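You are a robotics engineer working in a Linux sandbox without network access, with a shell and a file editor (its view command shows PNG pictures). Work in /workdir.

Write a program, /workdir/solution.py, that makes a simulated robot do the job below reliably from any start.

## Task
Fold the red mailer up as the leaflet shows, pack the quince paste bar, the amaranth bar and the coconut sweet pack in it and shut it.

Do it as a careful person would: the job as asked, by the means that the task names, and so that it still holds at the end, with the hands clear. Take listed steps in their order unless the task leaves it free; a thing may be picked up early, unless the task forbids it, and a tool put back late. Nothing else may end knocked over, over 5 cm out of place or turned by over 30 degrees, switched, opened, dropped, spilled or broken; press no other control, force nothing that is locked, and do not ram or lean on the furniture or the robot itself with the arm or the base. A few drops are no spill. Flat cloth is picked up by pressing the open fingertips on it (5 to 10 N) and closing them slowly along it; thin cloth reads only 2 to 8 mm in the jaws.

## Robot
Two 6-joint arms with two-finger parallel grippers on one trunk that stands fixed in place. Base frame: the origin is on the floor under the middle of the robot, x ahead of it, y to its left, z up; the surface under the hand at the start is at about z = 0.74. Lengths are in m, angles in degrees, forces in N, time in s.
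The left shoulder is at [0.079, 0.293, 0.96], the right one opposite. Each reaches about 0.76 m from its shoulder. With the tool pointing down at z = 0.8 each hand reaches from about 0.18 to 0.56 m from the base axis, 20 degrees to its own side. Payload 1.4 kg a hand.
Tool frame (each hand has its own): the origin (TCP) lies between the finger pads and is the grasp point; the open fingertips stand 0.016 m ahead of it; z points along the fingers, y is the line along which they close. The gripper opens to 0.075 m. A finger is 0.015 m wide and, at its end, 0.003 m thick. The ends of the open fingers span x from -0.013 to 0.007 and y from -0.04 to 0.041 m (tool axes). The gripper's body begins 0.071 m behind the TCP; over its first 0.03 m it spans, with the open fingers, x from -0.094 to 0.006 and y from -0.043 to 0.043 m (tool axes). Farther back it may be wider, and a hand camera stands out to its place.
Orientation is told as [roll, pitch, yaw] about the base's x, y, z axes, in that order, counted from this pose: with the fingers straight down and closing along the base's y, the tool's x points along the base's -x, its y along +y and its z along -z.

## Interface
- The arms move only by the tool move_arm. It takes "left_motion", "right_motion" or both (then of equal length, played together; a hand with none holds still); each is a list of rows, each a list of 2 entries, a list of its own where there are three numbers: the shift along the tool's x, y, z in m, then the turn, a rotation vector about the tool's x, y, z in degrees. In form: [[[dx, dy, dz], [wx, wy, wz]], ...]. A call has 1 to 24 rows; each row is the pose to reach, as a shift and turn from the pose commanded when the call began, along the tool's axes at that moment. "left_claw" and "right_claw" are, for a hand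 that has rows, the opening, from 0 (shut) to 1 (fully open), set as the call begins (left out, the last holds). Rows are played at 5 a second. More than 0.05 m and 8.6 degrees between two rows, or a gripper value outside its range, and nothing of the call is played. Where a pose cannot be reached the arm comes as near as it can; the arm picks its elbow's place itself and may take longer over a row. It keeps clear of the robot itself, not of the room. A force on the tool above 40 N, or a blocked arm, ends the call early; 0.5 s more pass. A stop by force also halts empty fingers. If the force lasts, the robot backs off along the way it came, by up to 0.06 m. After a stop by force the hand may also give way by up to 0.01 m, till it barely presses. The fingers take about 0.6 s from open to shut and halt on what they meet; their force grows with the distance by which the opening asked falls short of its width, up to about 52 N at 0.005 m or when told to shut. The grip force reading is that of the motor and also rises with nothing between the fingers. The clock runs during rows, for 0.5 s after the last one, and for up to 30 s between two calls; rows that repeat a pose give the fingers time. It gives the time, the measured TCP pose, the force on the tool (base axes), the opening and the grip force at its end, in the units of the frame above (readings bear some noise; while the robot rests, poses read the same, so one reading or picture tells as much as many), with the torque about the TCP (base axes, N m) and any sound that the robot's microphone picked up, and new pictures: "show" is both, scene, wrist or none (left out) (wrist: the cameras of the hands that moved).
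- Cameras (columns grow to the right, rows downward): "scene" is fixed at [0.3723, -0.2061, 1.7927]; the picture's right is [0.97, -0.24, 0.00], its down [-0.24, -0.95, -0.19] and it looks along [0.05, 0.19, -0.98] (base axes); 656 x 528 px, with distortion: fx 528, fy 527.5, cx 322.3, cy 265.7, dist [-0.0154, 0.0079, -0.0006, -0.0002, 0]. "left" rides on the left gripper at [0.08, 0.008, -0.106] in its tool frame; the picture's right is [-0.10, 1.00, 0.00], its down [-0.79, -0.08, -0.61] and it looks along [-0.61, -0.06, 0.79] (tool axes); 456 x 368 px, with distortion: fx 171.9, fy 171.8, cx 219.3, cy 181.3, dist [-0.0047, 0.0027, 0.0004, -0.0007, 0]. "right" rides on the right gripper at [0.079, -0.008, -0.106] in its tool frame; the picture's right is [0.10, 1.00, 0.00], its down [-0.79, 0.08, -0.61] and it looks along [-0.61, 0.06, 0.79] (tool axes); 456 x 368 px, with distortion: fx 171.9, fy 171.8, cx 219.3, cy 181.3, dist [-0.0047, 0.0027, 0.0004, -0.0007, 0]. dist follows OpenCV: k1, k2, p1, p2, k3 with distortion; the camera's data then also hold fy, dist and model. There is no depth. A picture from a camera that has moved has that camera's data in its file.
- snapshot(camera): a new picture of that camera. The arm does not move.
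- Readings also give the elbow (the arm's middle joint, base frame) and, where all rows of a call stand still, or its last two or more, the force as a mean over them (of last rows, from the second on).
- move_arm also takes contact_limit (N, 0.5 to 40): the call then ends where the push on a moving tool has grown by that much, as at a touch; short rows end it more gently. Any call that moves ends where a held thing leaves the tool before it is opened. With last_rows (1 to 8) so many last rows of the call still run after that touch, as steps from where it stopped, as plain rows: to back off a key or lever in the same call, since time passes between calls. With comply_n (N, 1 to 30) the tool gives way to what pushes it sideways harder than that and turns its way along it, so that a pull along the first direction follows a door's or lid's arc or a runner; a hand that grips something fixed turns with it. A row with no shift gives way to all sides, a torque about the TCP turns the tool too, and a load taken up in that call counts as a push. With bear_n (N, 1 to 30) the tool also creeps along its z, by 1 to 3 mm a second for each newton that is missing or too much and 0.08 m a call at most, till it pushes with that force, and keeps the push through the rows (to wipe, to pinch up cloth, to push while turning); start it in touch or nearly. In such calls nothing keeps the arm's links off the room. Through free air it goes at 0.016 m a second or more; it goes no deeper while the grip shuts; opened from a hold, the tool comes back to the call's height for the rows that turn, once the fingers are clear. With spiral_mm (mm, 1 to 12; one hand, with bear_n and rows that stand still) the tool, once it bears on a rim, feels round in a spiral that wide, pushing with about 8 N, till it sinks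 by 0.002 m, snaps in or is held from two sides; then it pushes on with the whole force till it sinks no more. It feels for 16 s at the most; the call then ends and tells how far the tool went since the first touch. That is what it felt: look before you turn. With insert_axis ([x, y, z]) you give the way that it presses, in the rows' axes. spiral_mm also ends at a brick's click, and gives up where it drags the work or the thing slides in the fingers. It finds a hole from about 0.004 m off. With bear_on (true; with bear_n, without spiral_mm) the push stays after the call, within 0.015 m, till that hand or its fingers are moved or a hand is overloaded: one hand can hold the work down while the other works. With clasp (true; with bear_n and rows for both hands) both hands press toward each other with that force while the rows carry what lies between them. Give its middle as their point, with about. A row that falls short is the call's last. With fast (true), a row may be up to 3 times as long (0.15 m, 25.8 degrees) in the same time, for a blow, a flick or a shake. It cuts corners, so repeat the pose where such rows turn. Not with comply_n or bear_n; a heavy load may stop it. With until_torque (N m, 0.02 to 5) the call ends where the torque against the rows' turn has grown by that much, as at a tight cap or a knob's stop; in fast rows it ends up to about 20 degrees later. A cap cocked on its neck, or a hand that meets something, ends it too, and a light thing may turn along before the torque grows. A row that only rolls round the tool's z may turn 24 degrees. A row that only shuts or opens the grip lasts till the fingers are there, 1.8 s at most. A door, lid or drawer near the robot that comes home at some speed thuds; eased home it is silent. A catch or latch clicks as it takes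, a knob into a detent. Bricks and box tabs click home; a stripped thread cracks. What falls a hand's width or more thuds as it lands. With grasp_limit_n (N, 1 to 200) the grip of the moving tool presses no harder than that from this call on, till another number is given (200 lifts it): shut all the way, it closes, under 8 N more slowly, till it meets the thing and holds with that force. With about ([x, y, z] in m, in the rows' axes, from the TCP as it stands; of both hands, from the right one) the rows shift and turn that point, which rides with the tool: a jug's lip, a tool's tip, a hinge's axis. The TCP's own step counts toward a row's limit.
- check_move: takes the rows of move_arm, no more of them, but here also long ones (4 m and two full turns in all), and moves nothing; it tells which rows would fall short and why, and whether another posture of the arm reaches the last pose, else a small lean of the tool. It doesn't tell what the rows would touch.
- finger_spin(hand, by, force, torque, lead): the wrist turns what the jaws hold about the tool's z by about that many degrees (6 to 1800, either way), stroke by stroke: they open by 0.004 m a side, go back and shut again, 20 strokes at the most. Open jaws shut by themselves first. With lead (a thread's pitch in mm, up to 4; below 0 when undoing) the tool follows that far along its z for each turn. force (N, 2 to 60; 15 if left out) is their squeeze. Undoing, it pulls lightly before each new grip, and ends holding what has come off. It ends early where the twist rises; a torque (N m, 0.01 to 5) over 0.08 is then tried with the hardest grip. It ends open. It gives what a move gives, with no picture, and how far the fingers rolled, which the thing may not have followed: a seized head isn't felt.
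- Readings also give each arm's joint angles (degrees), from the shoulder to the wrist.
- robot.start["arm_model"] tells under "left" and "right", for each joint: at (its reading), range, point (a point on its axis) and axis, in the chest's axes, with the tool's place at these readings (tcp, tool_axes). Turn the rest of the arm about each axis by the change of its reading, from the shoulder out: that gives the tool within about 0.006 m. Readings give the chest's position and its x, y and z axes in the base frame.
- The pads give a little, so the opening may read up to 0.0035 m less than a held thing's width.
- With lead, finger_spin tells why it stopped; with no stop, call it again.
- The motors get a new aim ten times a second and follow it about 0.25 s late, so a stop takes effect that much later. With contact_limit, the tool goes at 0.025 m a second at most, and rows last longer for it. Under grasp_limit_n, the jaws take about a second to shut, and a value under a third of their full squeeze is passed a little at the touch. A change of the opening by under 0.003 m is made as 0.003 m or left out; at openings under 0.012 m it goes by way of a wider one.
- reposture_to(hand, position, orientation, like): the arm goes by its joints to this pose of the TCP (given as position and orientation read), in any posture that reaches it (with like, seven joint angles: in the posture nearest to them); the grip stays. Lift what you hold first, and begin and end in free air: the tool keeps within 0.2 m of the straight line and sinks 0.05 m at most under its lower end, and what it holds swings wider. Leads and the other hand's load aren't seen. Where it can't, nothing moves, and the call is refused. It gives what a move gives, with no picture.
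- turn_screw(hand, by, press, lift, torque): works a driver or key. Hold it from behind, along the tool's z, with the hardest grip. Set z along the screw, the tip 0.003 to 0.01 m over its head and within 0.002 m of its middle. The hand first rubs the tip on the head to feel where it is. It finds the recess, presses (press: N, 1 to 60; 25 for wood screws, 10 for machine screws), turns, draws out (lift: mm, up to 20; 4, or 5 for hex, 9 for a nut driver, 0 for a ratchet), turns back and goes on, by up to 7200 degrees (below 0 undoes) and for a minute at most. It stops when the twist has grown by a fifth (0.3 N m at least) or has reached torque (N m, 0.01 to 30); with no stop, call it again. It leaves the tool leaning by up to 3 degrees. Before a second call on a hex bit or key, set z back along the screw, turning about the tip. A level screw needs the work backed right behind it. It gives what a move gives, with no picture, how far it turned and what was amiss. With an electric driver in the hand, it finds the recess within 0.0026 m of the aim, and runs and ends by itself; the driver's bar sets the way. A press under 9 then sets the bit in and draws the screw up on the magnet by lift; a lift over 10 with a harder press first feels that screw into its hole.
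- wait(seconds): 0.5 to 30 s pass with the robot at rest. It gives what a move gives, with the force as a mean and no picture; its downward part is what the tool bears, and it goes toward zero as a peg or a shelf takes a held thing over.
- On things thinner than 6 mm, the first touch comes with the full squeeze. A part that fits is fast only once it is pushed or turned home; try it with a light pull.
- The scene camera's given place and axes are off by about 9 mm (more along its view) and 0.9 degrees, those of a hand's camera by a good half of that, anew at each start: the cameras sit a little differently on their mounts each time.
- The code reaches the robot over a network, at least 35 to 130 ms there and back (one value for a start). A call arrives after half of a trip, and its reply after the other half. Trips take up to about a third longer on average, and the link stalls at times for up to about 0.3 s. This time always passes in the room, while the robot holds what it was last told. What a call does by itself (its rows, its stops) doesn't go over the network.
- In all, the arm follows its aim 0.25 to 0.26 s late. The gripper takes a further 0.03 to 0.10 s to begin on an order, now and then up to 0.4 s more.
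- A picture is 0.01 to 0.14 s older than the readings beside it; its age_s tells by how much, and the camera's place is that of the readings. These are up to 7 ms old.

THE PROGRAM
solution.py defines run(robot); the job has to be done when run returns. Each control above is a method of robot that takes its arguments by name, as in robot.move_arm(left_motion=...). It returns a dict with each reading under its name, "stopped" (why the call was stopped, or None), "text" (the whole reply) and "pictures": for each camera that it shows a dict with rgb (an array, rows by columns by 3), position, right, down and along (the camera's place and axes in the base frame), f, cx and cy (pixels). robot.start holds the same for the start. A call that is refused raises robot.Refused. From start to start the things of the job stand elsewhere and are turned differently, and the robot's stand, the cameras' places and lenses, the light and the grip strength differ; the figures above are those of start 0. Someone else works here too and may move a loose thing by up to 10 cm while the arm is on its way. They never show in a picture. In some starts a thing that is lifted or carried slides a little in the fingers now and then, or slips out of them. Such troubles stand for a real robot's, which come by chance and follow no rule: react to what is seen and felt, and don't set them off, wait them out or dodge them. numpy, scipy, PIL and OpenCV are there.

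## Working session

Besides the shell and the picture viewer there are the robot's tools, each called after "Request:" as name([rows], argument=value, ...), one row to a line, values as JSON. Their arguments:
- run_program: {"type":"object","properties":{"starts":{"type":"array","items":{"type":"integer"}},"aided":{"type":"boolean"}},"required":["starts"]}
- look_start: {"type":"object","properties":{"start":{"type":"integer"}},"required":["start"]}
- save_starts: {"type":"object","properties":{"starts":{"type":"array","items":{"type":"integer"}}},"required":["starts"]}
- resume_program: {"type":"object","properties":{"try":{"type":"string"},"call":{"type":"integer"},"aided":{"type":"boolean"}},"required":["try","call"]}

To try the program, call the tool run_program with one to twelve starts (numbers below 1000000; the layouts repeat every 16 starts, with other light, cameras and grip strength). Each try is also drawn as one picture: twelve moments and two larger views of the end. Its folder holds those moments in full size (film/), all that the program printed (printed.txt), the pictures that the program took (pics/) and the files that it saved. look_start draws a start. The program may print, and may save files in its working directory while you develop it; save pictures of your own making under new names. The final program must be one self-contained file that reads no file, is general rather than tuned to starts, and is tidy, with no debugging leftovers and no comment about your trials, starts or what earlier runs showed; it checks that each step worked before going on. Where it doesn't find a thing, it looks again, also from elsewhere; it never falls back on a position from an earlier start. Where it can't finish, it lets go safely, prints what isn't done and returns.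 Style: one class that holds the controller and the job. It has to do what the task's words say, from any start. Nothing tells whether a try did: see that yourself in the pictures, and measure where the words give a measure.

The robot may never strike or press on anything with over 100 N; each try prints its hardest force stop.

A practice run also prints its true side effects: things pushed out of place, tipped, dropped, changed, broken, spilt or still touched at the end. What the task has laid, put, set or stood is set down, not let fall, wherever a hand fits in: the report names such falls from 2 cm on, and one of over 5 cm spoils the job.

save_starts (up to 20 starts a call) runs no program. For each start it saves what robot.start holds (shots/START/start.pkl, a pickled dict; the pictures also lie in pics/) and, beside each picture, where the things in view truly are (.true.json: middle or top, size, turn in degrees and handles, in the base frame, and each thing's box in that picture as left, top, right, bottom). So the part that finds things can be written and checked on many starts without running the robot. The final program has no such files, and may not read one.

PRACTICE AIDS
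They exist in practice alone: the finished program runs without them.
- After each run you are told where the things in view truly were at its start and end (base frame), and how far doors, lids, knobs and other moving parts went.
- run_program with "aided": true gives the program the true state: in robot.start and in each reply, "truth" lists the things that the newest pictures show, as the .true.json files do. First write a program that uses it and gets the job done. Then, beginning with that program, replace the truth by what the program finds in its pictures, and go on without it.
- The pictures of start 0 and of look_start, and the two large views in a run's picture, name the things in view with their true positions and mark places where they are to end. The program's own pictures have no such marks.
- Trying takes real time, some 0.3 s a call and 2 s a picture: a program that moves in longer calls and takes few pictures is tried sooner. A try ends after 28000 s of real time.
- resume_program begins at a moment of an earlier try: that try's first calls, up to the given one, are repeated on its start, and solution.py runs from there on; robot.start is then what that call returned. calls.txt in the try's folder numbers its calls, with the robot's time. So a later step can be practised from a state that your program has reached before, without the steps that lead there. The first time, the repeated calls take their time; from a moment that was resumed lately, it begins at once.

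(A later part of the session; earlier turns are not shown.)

View /tmp/a.png

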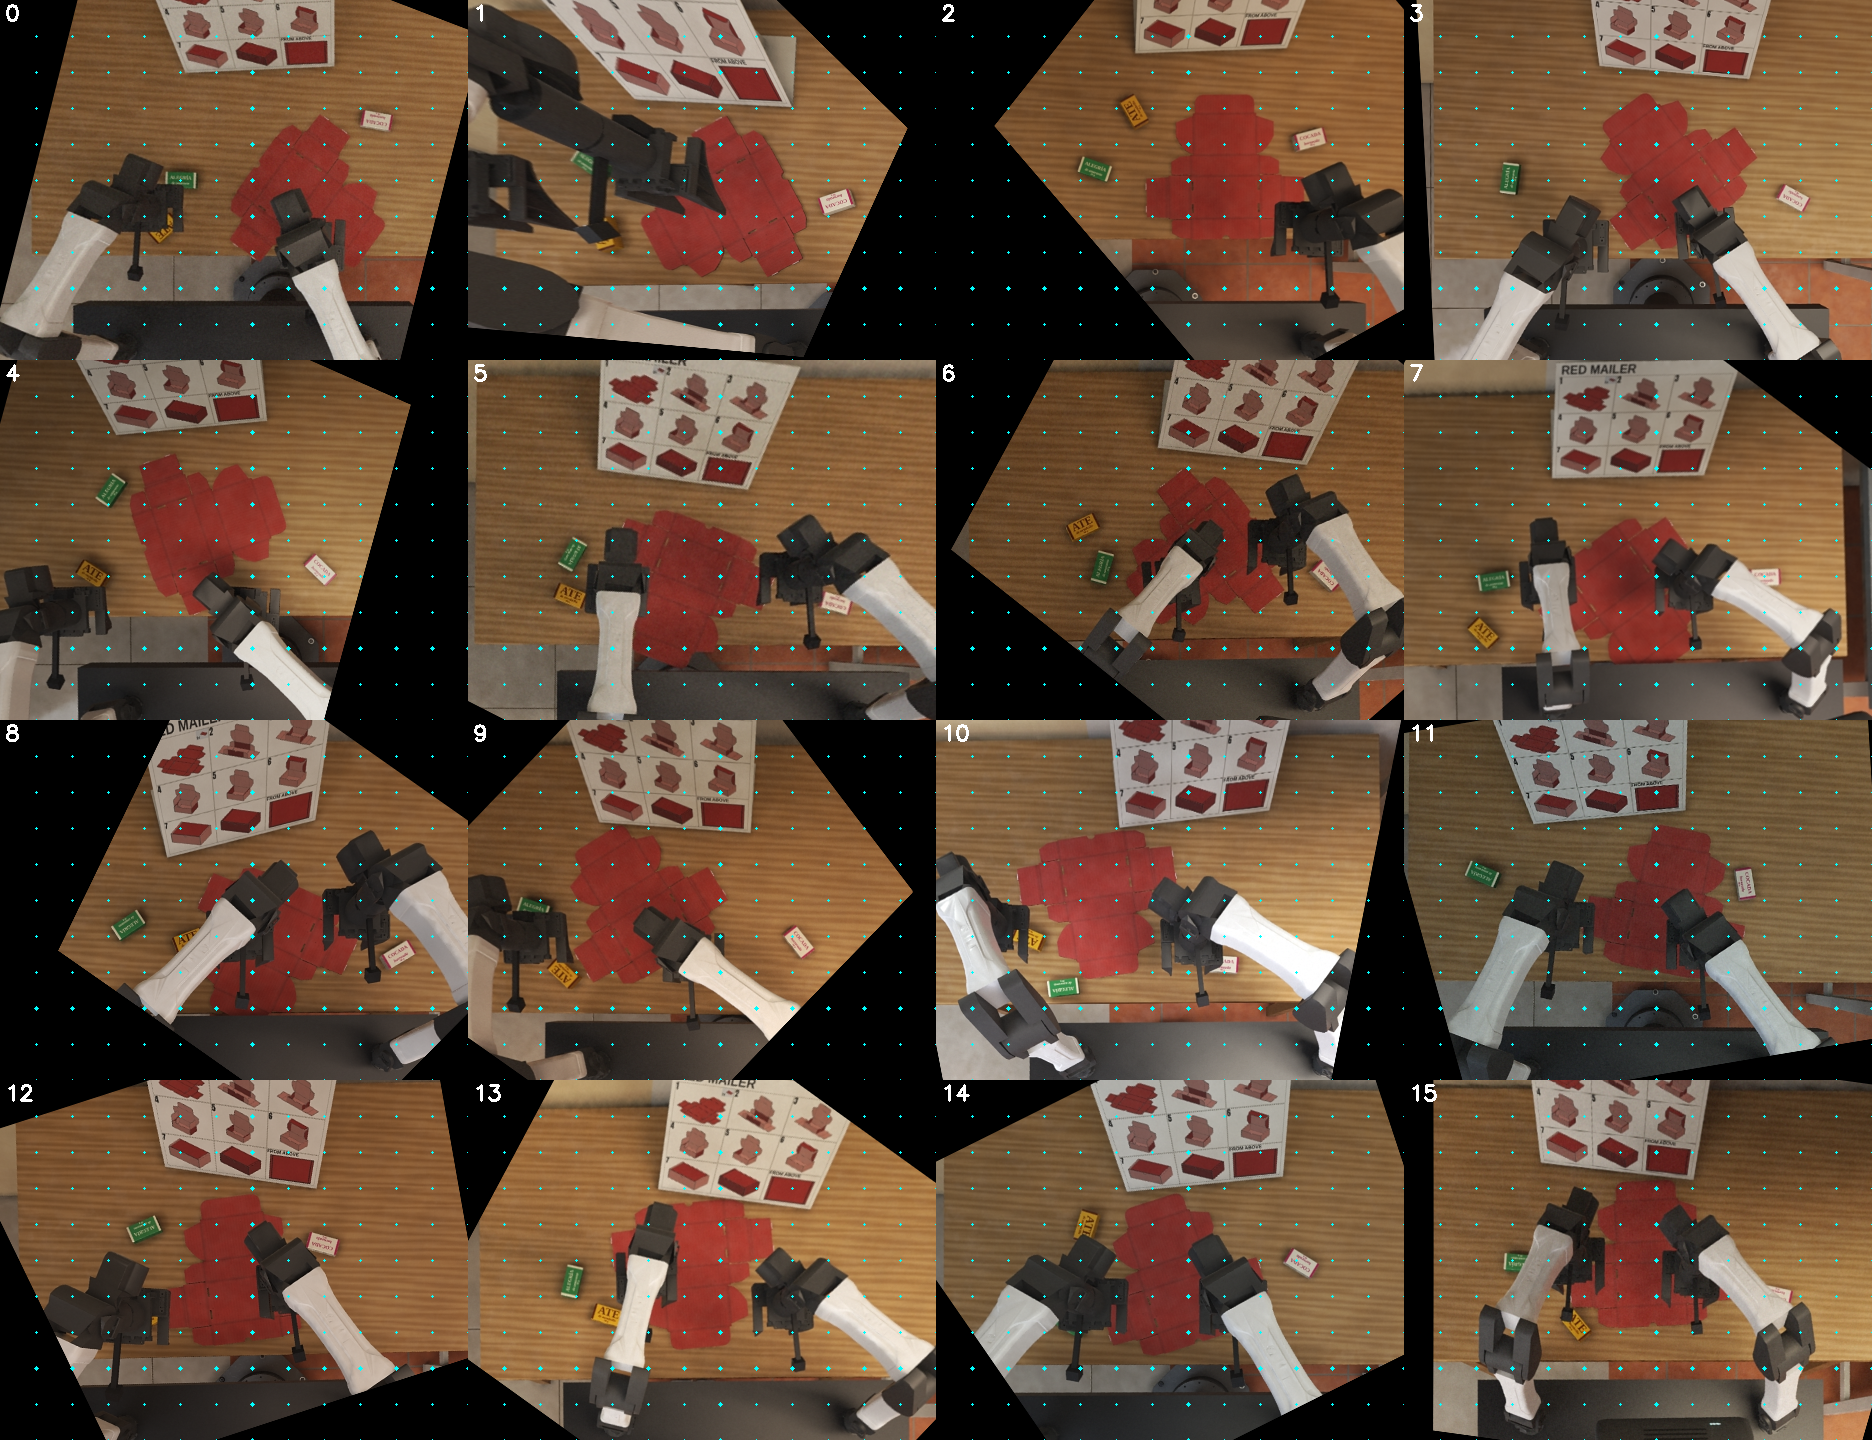

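```bash
cd /workdir; ls; ls dev runs
```

```text
dev
pics
runs
shots
solution.py
start0
dev:
__pycache__
bot.py
bot2.py
geo0.py
he.py
he2.py
k2.py
kin.py
poses.pkl
rect.py
templ.py
vis.py

runs:
002_start1
003_start12
004_start1
005_start12
006_start12
007_start12
008_start12
009_start12
010_start12
011_start12
012_start12
```

```bash
cd /workdir/dev; cat k2.py; cat vis.py; cat bot2.py; cat ../solution.py
```

```text
import numpy as np,math
def Rx(a):
    c,s=math.cos(math.radians(a)),math.sin(math.radians(a));return np.array([[1,0,0],[0,c,-s],[0,s,c]])
def Ry(a):
    c,s=math.cos(math.radians(a)),math.sin(math.radians(a));return np.array([[c,0,s],[0,1,0],[-s,0,c]])
def Rz(a):
    c,s=math.cos(math.radians(a)),math.sin(math.radians(a));return np.array([[c,-s,0],[s,c,0],[0,0,1]])
R0=np.diag([-1.,1.,-1.]);MI=np.diag([1.,-1,1])
LO=np.array([-148,-88,2,-88,2,-118.]);HI=np.array([173,118,175,88,178,118.])
def fk(h,q,full=False):
    A=Rz(q[0]);p1=np.array([.06,-.3,.96])+A@[.02,0,0]
    p2=p1+A@Ry(q[1])@[0,0,.264];p3=p2+A@Ry(q[1]+q[2]-90)@[.245,0,.06]
    B=A@Ry(q[1]+q[2]+q[3]-180);W=p3+B@[0,0,-.074]
    R=B@Rx(90-q[4])@Rz(-q[5])@R0;p=W+R@[.044,0,.1663]
    if h=='left': p,R=MI@p,MI@R@MI; p1,p2,p3,W=MI@p1,MI@p2,MI@p3,MI@W
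    return (p,R,[p1,p2,p3,W]) if full else (p,R)
def ik(h,p,R):
    """returns q (deg), margin (deg; <0 unreachable)"""
    if h=='left': p,R=MI@p,MI@R@MI
    W=p-R@[.044,0,.1663]
    q1=math.degrees(math.atan2(W[1]+.3,W[0]-.06))
    M=Rz(-q1)@R@R0
    b=-math.degrees(math.asin(max(-1,min(1,M[1,2]))));phi=math.degrees(math.atan2(M[0,2],M[2,2]));c=math.degrees(math.atan2(M[1,0],M[1,1]))
    r=math.hypot(W[1]+.3,W[0]-.06)-.02+.074*math.sin(math.radians(phi));z=W[2]-.96+.074*math.cos(math.radians(phi))
    L1=.264;L2=math.hypot(.245,.06);D=math.hypot(r,z)
    ce=(D*D-L1*L1-L2*L2)/(2*L1*L2);e=math.acos(max(-1,min(1,ce)))
    q2=math.degrees(math.atan2(r,z)-math.atan2(L2*math.sin(e),L1+L2*math.cos(e)))
    q3=math.degrees(e+math.atan2(.06,.245))
    q=np.array([q1,q2,q3,phi+180-q2-q3,90-b,-c])
    m=min((q-LO).min(),(HI-q).min(),(L1+L2-D)*1000)
    return q,m
import numpy as np,cv2
from scipy.optimize import least_squares
from kin import rm,rv
HALF=[(0,-107.5),(5,-108.7),(9,-112),(10.3,-117),(96,-117),(96,-115.3),(125,-113.5),(150,-99.5),(150,-67),(146,-62.5),(146,-60.5),(157.5,-60.5),(157.5,-56.7),(219.5,-53.5),
(219.5,53.5),(157.5,56.7),(157.5,60.5),(146,60.5),(146,62.5),(150,67),(150,99.5),(125,113.5),(96,115.3),(96,118),(88,118),(88,120),(97,122),(110,131),(122,145),(132,159),(137,172),(137,208),(88.3,225),(88.3,232.5),(83.5,232.5),(83.5,264.5),(82,272),(77.6,278.6),(71,283),(63.5,284.5),(0,284.5)]
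OUT=np.array(HALF+[(-u,v) for u,v in HALF[::-1][1:-1]],float)/1000
def camR(p):
    R=np.array([p['right'],p['down'],p['along']]).T
    U,_,V=np.linalg.svd(R);return U@V
def proj(p,X):
    z=np.maximum(X[...,2],1e-3);x=X[...,0]/z;y=X[...,1]/z
    k1,k2,p1,p2,k3=p['dist'];r2=np.minimum(x*x+y*y,4);f=1+k1*r2+k2*r2*r2
    return np.stack([p['f']*(x*f+2*p1*x*y+p2*(r2+2*x*x))+p['cx'],p['fy']*(y*f+p1*(r2+2*y*y)+2*p2*x*y)+p['cy']],-1)
def samples(step=0.005):
    P=[];T=[]
    for a,b in zip(OUT,np.roll(OUT,-1,0)):
        L=np.linalg.norm(b-a)
        if L<0.007: continue
        n=max(1,int((L-0.004)/step))
        for k in range(n):
            P.append(a+(b-a)*(0.002+(k+.5)/n*(L-0.004))/L);T.append((b-a)/L)
    return np.array(P),np.array(T)
SP,ST=samples()
def classes(rgb):
    im=cv2.GaussianBlur(rgb.astype(np.float32),(0,0),0.6)
    r,g,b=cv2.split(im)
    return r,g,b
def samp(im,uv):
    return cv2.remap(im,uv[...,0].astype(np.float32),uv[...,1].astype(np.float32),cv2.INTER_LINEAR,borderValue=0)
def fit_flat(p,R,t,ranges=(25,16,10,6,4,3,3),draw=None):
    """R,t: camera pose in blank frame (z=0 table)."""
    im=cv2.GaussianBlur(p['rgb'].astype(np.float32),(0,0),0.5)
    R0,t0=R,t
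    for rg in ranges:
        N=np.c_[ST[:,1],-ST[:,0]]
        z=np.where(((t[:2]-SP)*N).sum(1)>0,0.0,0.0026)
        P=np.c_[SP,z];X=(P-t)@R
        uv=proj(p,X);d=proj(p,(P+np.c_[ST,z*0]*1e-3-t)@R)-uv;d/=np.linalg.norm(d,axis=1)[:,None]+1e-9
        n=np.c_[-d[:,1],d[:,0]]
        s=np.arange(-rg-3,rg+3.01,0.5)
        c=samp(im,uv[:,None]+n[:,None]*s[None,:,None])
        r,g,b=c[...,0],c[...,1],c[...,2]
        red=(g<0.52*r)&((g-b)<0.25*(r-b))&(r>35)
        wood=(g>0.55*r)&((g-b)>0.3*(r-b))&(r-b>0.35*r)&(r>35)
        k=len(s);I=np.arange(6,k-6)
        ok=red[:,I-6]&red[:,I-4]&wood[:,I+4]&wood[:,I+6]
        q=g-0.5*r
        cross=(q[:,I]<0)&(q[:,I+1]>=0)&ok
        cost=np.where(cross,np.abs(s[I]),1e9);j=cost.argmin(1);good=(cost.min(1)<1e8)&(X[:,2]>0.03);j=I[j]
        a=np.arange(len(j));off=s[j]+0.5*(-q[a,j])/(q[a,j+1]-q[a,j]+1e-6)
        tgt=(uv+n*off[:,None])[good];Pg=P[good];ng=n[good]
        if good.sum()<15: return R,t,0,9
        def res(x):
            Rn=rm(x[:3])@R;tn=t+x[3:]
            return np.r_[((proj(p,(Pg-tn)@Rn)-tgt)*ng).sum(1),rv(Rn@R0.T)/0.1,(tn-t0)/0.02]
        o=least_squares(res,np.zeros(6),loss='cauchy',f_scale=max(0.5,rg/5),x_scale=[1,1,1,.2,.2,.2])
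        R=rm(o.x[:3])@R;t=t+o.x[3:]
    e=o.fun[:-6]
    if draw:
        v=cv2.resize(p['rgb'][...,::-1],None,fx=3,fy=3,interpolation=cv2.INTER_CUBIC)
        for a in proj(p,(P-t)@R): cv2.circle(v,tuple(np.clip((a+.5)*3-.5,-9e3,9e3).round().astype(int)),1,(0,255,0),-1)
        for a in tgt: cv2.circle(v,tuple(((a+.5)*3-.5).round().astype(int)),1,(255,255,0),-1)
        cv2.imwrite(draw,v)
    return R,t,int((np.abs(e)<1).sum()),float(np.median(np.abs(e))*1.48)
import numpy as np,pickle,time
from kin import rpy2R,R2rpy,rv,rm,IDX
from k2 import *
from vis import *
np.set_printoptions(precision=1,suppress=True,linewidth=200)
H=('left','right');SG={'left':-1,'right':1}
TIP=np.array([0,0,.016])
DQ={12:{'left':np.array([2.1,-1.6,3.5,-6.8,1.4,-2.1]),'right':np.array([-0.1,2.,-3.4,4.2,2.,-2.7])}}
def tool(yaw=0,tilt=0,to=0):
    """box axes. yaw: direction of tool +x (camera side), 0=+u. tilt: fingers lean to point toward azimuth `to`."""
    return Rz(to)@Ry(-tilt)@Rz(-to)@Rz(yaw+180)@R0
def mir(s,p,R): return (np.array(p,float),R) if s>0 else (np.array(p)*[-1.,1,1],np.diag([-1.,1,1])@R@MI)
SHORT={'front wall':'F','back wall':'B','lid':'L','tuck flap':'T'}
for a in ('left','right'):
    for n,k in (('front ear','fe'),('back ear','be'),('outer wall','o'),('wall top','t'),('inner wall','i'),('lid wing','w')): SHORT[a+' '+n]=a[0]+k
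class Bot:
    def __init__(s,robot,dq,box):
        s.r=robot;s.last=robot.start;s.log=[];s.dq=dq;s.truth={};s.n=0;s.now={}
        s.setbox(*box)
        s.take(robot.start)
        s.cmd={h:s.pose(h) for h in H};s.aim={h:s.where(h) for h in H}
    def setbox(s,x,y,yaw): s.Rb=Rz(yaw);s.tb=np.array([x,y,.74])
    def take(s,r):
        if 'left_position' in r: s.last=r
        s.now={t['name'].replace('red mailer ',''):t for t in r.get('truth') or []};s.truth.update(s.now)
        if r.get('stopped'): print('STOPPED',r['stopped'][:110])
        for l in r['text'].split('\n'):
            if not l.startswith(('left_','right_','chest','t:','taken','left joints','right joints','stopped')): print('    >',l[:200])
        return r
    def pose(s,h): return np.array(s.last[h+'_position']),rpy2R(s.last[h+'_orientation'])
    def where(s,h):
        p,R=fk(h,ik(h,*s.pose(h))[0]+s.dq[h]);return s.Rb.T@(p+R@TIP-s.tb)*1000,s.Rb.T@R
    def toread(s,h,p,R):
        R=s.Rb@R;q,m=ik(h,s.tb+s.Rb@np.array(p)/1000-R@TIP,R);q=q-s.dq[h]
        if m<-3 or (q<LO).any() or (q>HI).any(): print('UNREACH',h,p,q,m)
        return fk(h,q)
    def move(s,paths,step=30,turn=8,hold=0,claw={},**kw):
        n=max(len(v) for v in paths.values())
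        P={h:[s.aim[h]]+[(np.array(p,float),R) for p,R in v]+[(np.array(v[-1][0],float),v[-1][1])]*(n-len(v)) for h,v in paths.items()}
        rows={h:[] for h in P}
        for i in range(n):
            k=max(max(np.linalg.norm(v[i+1][0]-v[i][0])/step,np.degrees(np.linalg.norm(rv(v[i+1][1]@v[i][1].T)))/turn) for v in P.values())
            k=max(1,int(np.ceil(k-1e-6)))
            for h,v in P.items():
                w=rv(v[i+1][1]@v[i][1].T)
                rows[h]+=[(v[i][0]+(v[i+1][0]-v[i][0])*j/k,rm(w*j/k)@v[i][1]) for j in range(1,k+1)]
        for h in rows: rows[h]+=[rows[h][-1]]*hold
        N=len(next(iter(rows.values())))
        for a in range(0,N,24):
            args=dict(kw);end={}
            for h in rows:
                p0,R0_=s.cmd[h];rr=[s.toread(h,p,R) for p,R in rows[h][a:a+24]];end[h]=rr[-1]
                args[h+'_motion']=[[(R0_.T@(p-p0)).tolist(),np.degrees(rv(R0_.T@R)).tolist()] for p,R in rr]
                if h in claw: args[h+'_claw']=claw[h]
            r=s.take(s.r.move_arm(**args));s.n+=1
            for h in rows: s.cmd[h]=end[h];s.aim[h]=rows[h][a:a+24][-1]
            if r['stopped']:
                for h in rows: s.cmd[h]=s.pose(h);s.aim[h]=s.where(h)
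                break
        return r
    def go(s,h,*pts,claw=None,**kw):
        R=s.aim[h][1];L=[]
        for p in pts:
            if len(p)==2: p,R=p
            L.append((p,R))
        return s.move({h:L},claw={} if claw is None else {h:claw},**kw)
    def snap(s,c='scene',tag=''):
        r=s.take(s.r.snapshot(camera=c));p=r['pictures'][c];s.n+=1
        s.log.append(dict(tag=tag,cam=c,pic=p,read={k:v for k,v in s.last.items() if k not in('pictures','truth','arm_model')},aim=dict(s.aim),truth=r.get('truth'),box=(s.tb,s.Rb)))
        return p
    def save(s): pickle.dump(s.log,open('log.pkl','wb'))
    def angles(s,keys=None):
        o=' '.join(f"{SHORT[n]}={t['now']:.0f}" for n,t in s.now.items() if n in SHORT and (SHORT[n] in keys if keys else abs(t['now'])>0.6))
        m=s.now.get('red mailer')
        if m:
            d=s.Rb.T@(np.array(m['centre'])-s.tb)*1000
            o+=f" | box {d[0]:.0f},{d[1]:.0f},{d[2]:.0f} y{m['yaw']:.0f} t{m['tilt']}"
        return o
    def show(s,h,tag='',keys=None):
        p,R=s.where(h);F=s.Rb.T@np.array(s.last.get(h+'_mean force',s.last[h+'_ft_force']))
        print(f"#{s.n} {tag} {h[0]} aim{s.aim[h][0].round()} err{p-s.aim[h][0]} F{F} o{s.last[h+'_opening']*1000:.1f} {s.angles(keys)}")
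import sys
sys.path.insert(0,'/workdir/dev')
from bot2 import *
def run(robot):
    b=Bot(robot,DQ[12],(0.386,0.0105,-83.6))
    b.snap()
    h='right';K=['F','rfe']
    def P(u,z,t):
        R=tool(-90,t,180);return (np.array((u,-83,z))-R[:,1]*37.5*np.sign(R[0,1]),R)
    def A(a,r,t): return P(94.8+r*np.cos(np.radians(a))+2*np.sin(np.radians(a)),1.5+r*np.sin(np.radians(a)),t)
    b.go(h,(170,-83,45),P(165,15,60),claw=1);b.go(h,P(165,3,60),P(135,3,60),step=8,hold=1);b.show(h,'under',K)
    for a,t in ((30,55),(45,45),(60,35),(75,25),(90,10),(110,-10),(130,-25),(150,-40)):
        b.go(h,A(a-10,38,t+5),A(a,38,t),step=10,hold=1);print(a,'push',b.angles(K))
        b.go(h,A(a-20,38,min(t+15,58)),A(max(a-40,5),38,min(t+30,60)),step=15,hold=1);print(' rel',b.angles(K))
    for i in range(2):
        b.take(robot.wait(seconds=8));print(b.angles(K))
    b.snap()
    b.save()
```

```bash
cd /workdir; ls start0/pics pics | head -40; ls runs/012_start12 runs/012_start12/film; cat runs/012_start12/printed.txt | tail -30; python3 -c "
import json
d=json.load(open('start0/pics/000_scene.json'));print(d)"; ls shots/12 shots/12/* | head
```

```text
pics:

start0/pics:
000_left.json
000_left.png
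000_right.json
000_right.png
000_scene.json
000_scene.png
runs/012_start12:
calls.txt
film
film.png
log.pkl
pics
printed.txt
solution.py

runs/012_start12/film:
00_87s.png
01_89s.png
02_95s.png
03_95s.png
04_101s.png
05_108s.png
06_115s.png
07_128s.png
08_137s.png
09_137s.png
10_137s.png
11_137s.png
#3 under r aim[116. -83.  35.] err[ 1.   0.3 -1.4] F[ 0.8  1.8 -0.6] o74.8 rfe=13 F=0 | box 0,-0,1 y-84 t0
30 push rfe=32 F=0 | box 0,-0,1 y-84 t0
 rel rfe=17 F=0 | box 0,-0,1 y-84 t0
45 push rfe=45 F=0 | box 0,-0,1 y-84 t0
 rel rfe=19 F=0 | box 0,-0,1 y-84 t0
60 push rfe=56 F=0 | box 0,-0,1 y-84 t0
 rel rfe=27 F=0 | box 0,-0,1 y-84 t0
75 push rfe=69 F=0 | box 0,-0,1 y-84 t0
 rel rfe=39 F=0 | box 0,-0,1 y-84 t0
90 push rfe=82 F=0 | box 0,-0,1 y-84 t0
 rel rfe=51 F=0 | box 0,-0,1 y-84 t0
110 push rfe=104 F=0 | box 0,-0,1 y-84 t0
 rel rfe=68 F=0 | box 0,-0,1 y-84 t0
    > right hand out of reach, approached as far as the arm can: row 6 (row 6: the arm would meet the other arm; short by 0.003 m and 2.0 degrees)
130 push rfe=122 F=0 | box 0,-0,1 y-84 t0
 rel rfe=84 F=0 | box 0,-0,1 y-84 t0
    > right hand out of reach, approached as far as the arm can: row 5 (row 5: the arm would meet the other arm; short by 0.012 m and 8.0 degrees)
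150 push rfe=117 F=0 | box 0,-0,1 y-84 t0
 rel rfe=82 F=0 | box 0,-0,1 y-84 t0
rfe=82 F=0 | box 1,-0,1 y-84 t0
rfe=82 F=0 | box 1,-0,1 y-84 t0
{'position': [0.3723, -0.2061, 1.7927], 'right': [0.9698, -0.2439, 0.0], 'down': [-0.2392, -0.9513, -0.1943], 'along': [0.0474, 0.1884, -0.9809], 'f': 528.0, 'cx': 322.3, 'cy': 265.7, 'fy': 527.5, 'dist': [-0.0154, 0.0079, -0.0006, -0.0002, 0], 'model': 'radial', 'age_s': 0.08}
shots/12/start.pkl

shots/12:
pics
start.pkl

shots/12/pics:
000_left.json
000_left.png
000_left.true.json
```

View /workdir/start0/pics/000_scene.png

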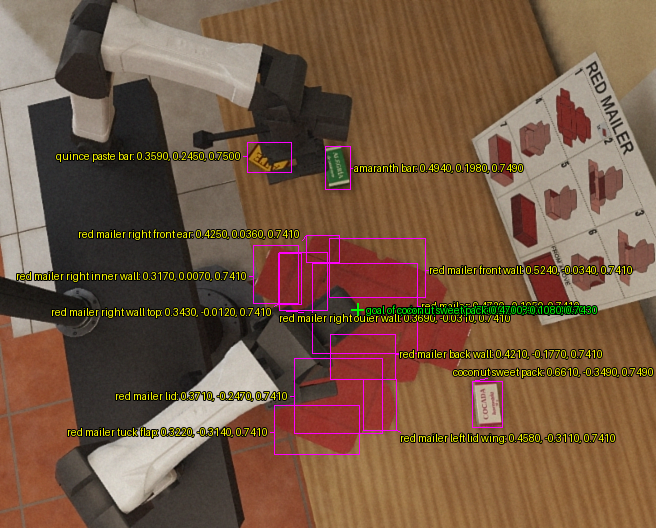

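View /workdir/runs/012_start12/film.png

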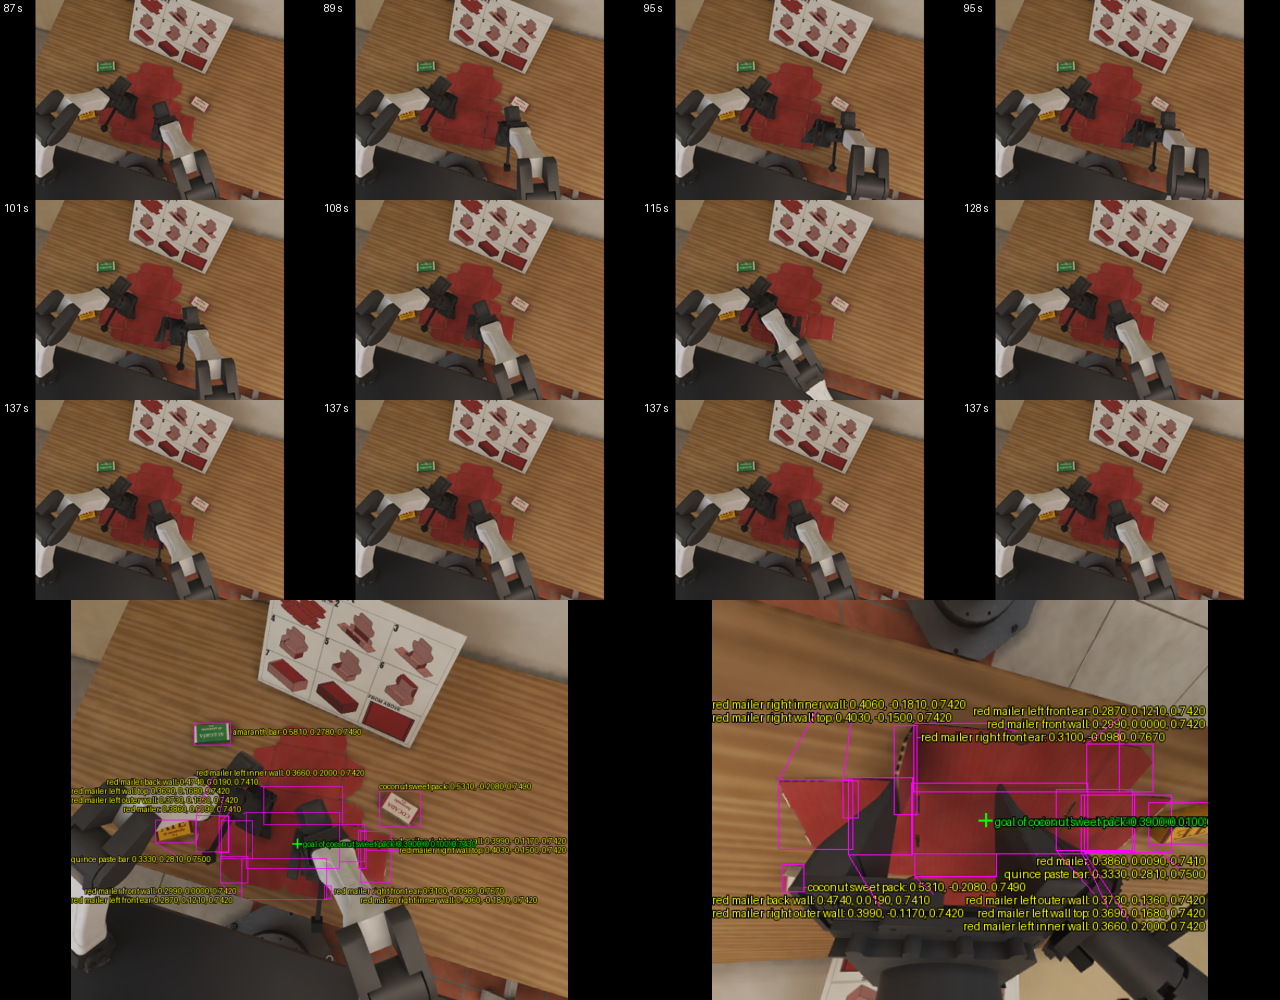

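```bash
cd /workdir; python3 -c "
import json
d=json.load(open('shots/12/pics/000_scene.true.json'))
for t in (d if isinstance(d,list) else d['things']): print(t)
"; python3 -c "
from PIL import Image
for f in ['runs/012_start12/film.png','runs/012_start12/film/05_108s.png']: print(Image.open(f).size)"
```

```text
{'name': 'red mailer', 'centre': [0.386, 0.015, 0.741], 'size': [0.196, 0.118, 0.003], 'yaw': -84.0, 'tilt': 0, 'foot_top_z': [0.74, 0.743], 'box': [229, 275, 341, 361]}
{'name': 'quince paste bar', 'centre': [0.333, 0.281, 0.75], 'size': [0.044, 0.085, 0.02], 'yaw': -149.0, 'tilt': 0, 'foot_top_z': [0.74, 0.76], 'box': [142, 300, 156, 314]}
{'name': 'red mailer inside', 'top': [0.39, 0.016, 0.743], 'size': [0.152, 0.091], 'yaw': -84.0}
{'name': 'amaranth bar', 'centre': [0.581, 0.278, 0.749], 'size': [0.044, 0.085, 0.018], 'yaw': 22.0, 'tilt': 0, 'foot_top_z': [0.74, 0.758], 'box': [162, 162, 210, 191]}
{'name': 'coconut sweet pack', 'centre': [0.531, -0.208, 0.749], 'size': [0.044, 0.085, 0.018], 'yaw': -17.0, 'tilt': 0, 'foot_top_z': [0.74, 0.758], 'box': [408, 252, 461, 299]}
{'name': 'red mailer right front ear', 'centre': [0.314, -0.115, 0.741], 'handles': [[0.32, -0.135, 0.741]], 'moves': 'turns', 'axis': [-0.99, -0.11, 0.0], 'pivot': [0.309, -0.089, 0.741], 'now': -0.0, 'shut_open': [90.0, 0.0], 'box': [332, 362, 368, 395]}
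{'name': 'red mailer right outer wall', 'centre': [0.401, -0.112, 0.741], 'moves': 'turns', 'axis': [-0.99, -0.11, 0.0], 'pivot': [0.397, -0.083, 0.741], 'now': -0.0, 'shut_open': [90.0, 0.0], 'box': [340, 353, 364, 366]}
{'name': 'red mailer right wall top', 'centre': [0.404, -0.144, 0.741], 'moves': 'turns', 'axis': [-0.99, -0.11, 0.0], 'pivot': [0.404, -0.14, 0.741], 'now': 0.0, 'shut_open': [90.0, 0.0]}
{'name': 'red mailer right inner wall', 'centre': [0.408, -0.175, 0.741], 'handles': [[0.41, -0.196, 0.741]], 'moves': 'turns', 'axis': [-0.99, -0.11, 0.0], 'pivot': [0.405, -0.147, 0.741], 'now': 0.0, 'shut_open': [90.0, 0.0]}
{'name': 'red mailer front wall', 'centre': [0.299, 0.005, 0.741], 'moves': 'turns', 'axis': [-0.11, 0.99, 0.0], 'pivot': [0.328, 0.009, 0.741], 'now': 0.0, 'shut_open': [90.0, 0.0], 'box': [223, 340, 338, 394]}
{'name': 'red mailer right back ear', 'centre': [0.486, -0.096, 0.741], 'handles': [[0.484, -0.117, 0.741]], 'moves': 'turns', 'axis': [-0.99, -0.11, 0.0], 'pivot': [0.485, -0.069, 0.741], 'now': 0.0, 'shut_open': [90.0, 0.0]}
{'name': 'red mailer left front ear', 'centre': [0.287, 0.126, 0.741], 'handles': [[0.289, 0.147, 0.741]], 'moves': 'turns', 'axis': [0.99, 0.11, 0.0], 'pivot': [0.288, 0.1, 0.741], 'now': -0.0, 'shut_open': [90.0, 0.0], 'box': [195, 337, 230, 372]}
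{'name': 'red mailer left inner wall', 'centre': [0.365, 0.206, 0.741], 'handles': [[0.363, 0.226, 0.741]], 'moves': 'turns', 'axis': [0.99, 0.11, 0.0], 'pivot': [0.368, 0.177, 0.741], 'now': 0.0, 'shut_open': [90.0, 0.0], 'box': [166, 267, 207, 332]}
{'name': 'red mailer left wall top', 'centre': [0.369, 0.174, 0.741], 'moves': 'turns', 'axis': [0.99, 0.11, 0.0], 'pivot': [0.369, 0.17, 0.741], 'now': 0.0, 'shut_open': [90.0, 0.0], 'box': [193, 270, 210, 332]}
{'name': 'red mailer left outer wall', 'centre': [0.372, 0.142, 0.741], 'moves': 'turns', 'axis': [0.99, 0.11, 0.0], 'pivot': [0.376, 0.113, 0.741], 'now': -0.0, 'shut_open': [90.0, 0.0], 'box': [195, 269, 243, 340]}
{'name': 'red mailer back wall', 'centre': [0.474, 0.025, 0.741], 'moves': 'turns', 'axis': [0.11, -0.99, 0.0], 'pivot': [0.445, 0.022, 0.741], 'now': -0.0, 'shut_open': [90.0, 0.0], 'box': [244, 244, 332, 289]}
(1280, 1000)
(640, 400)
```

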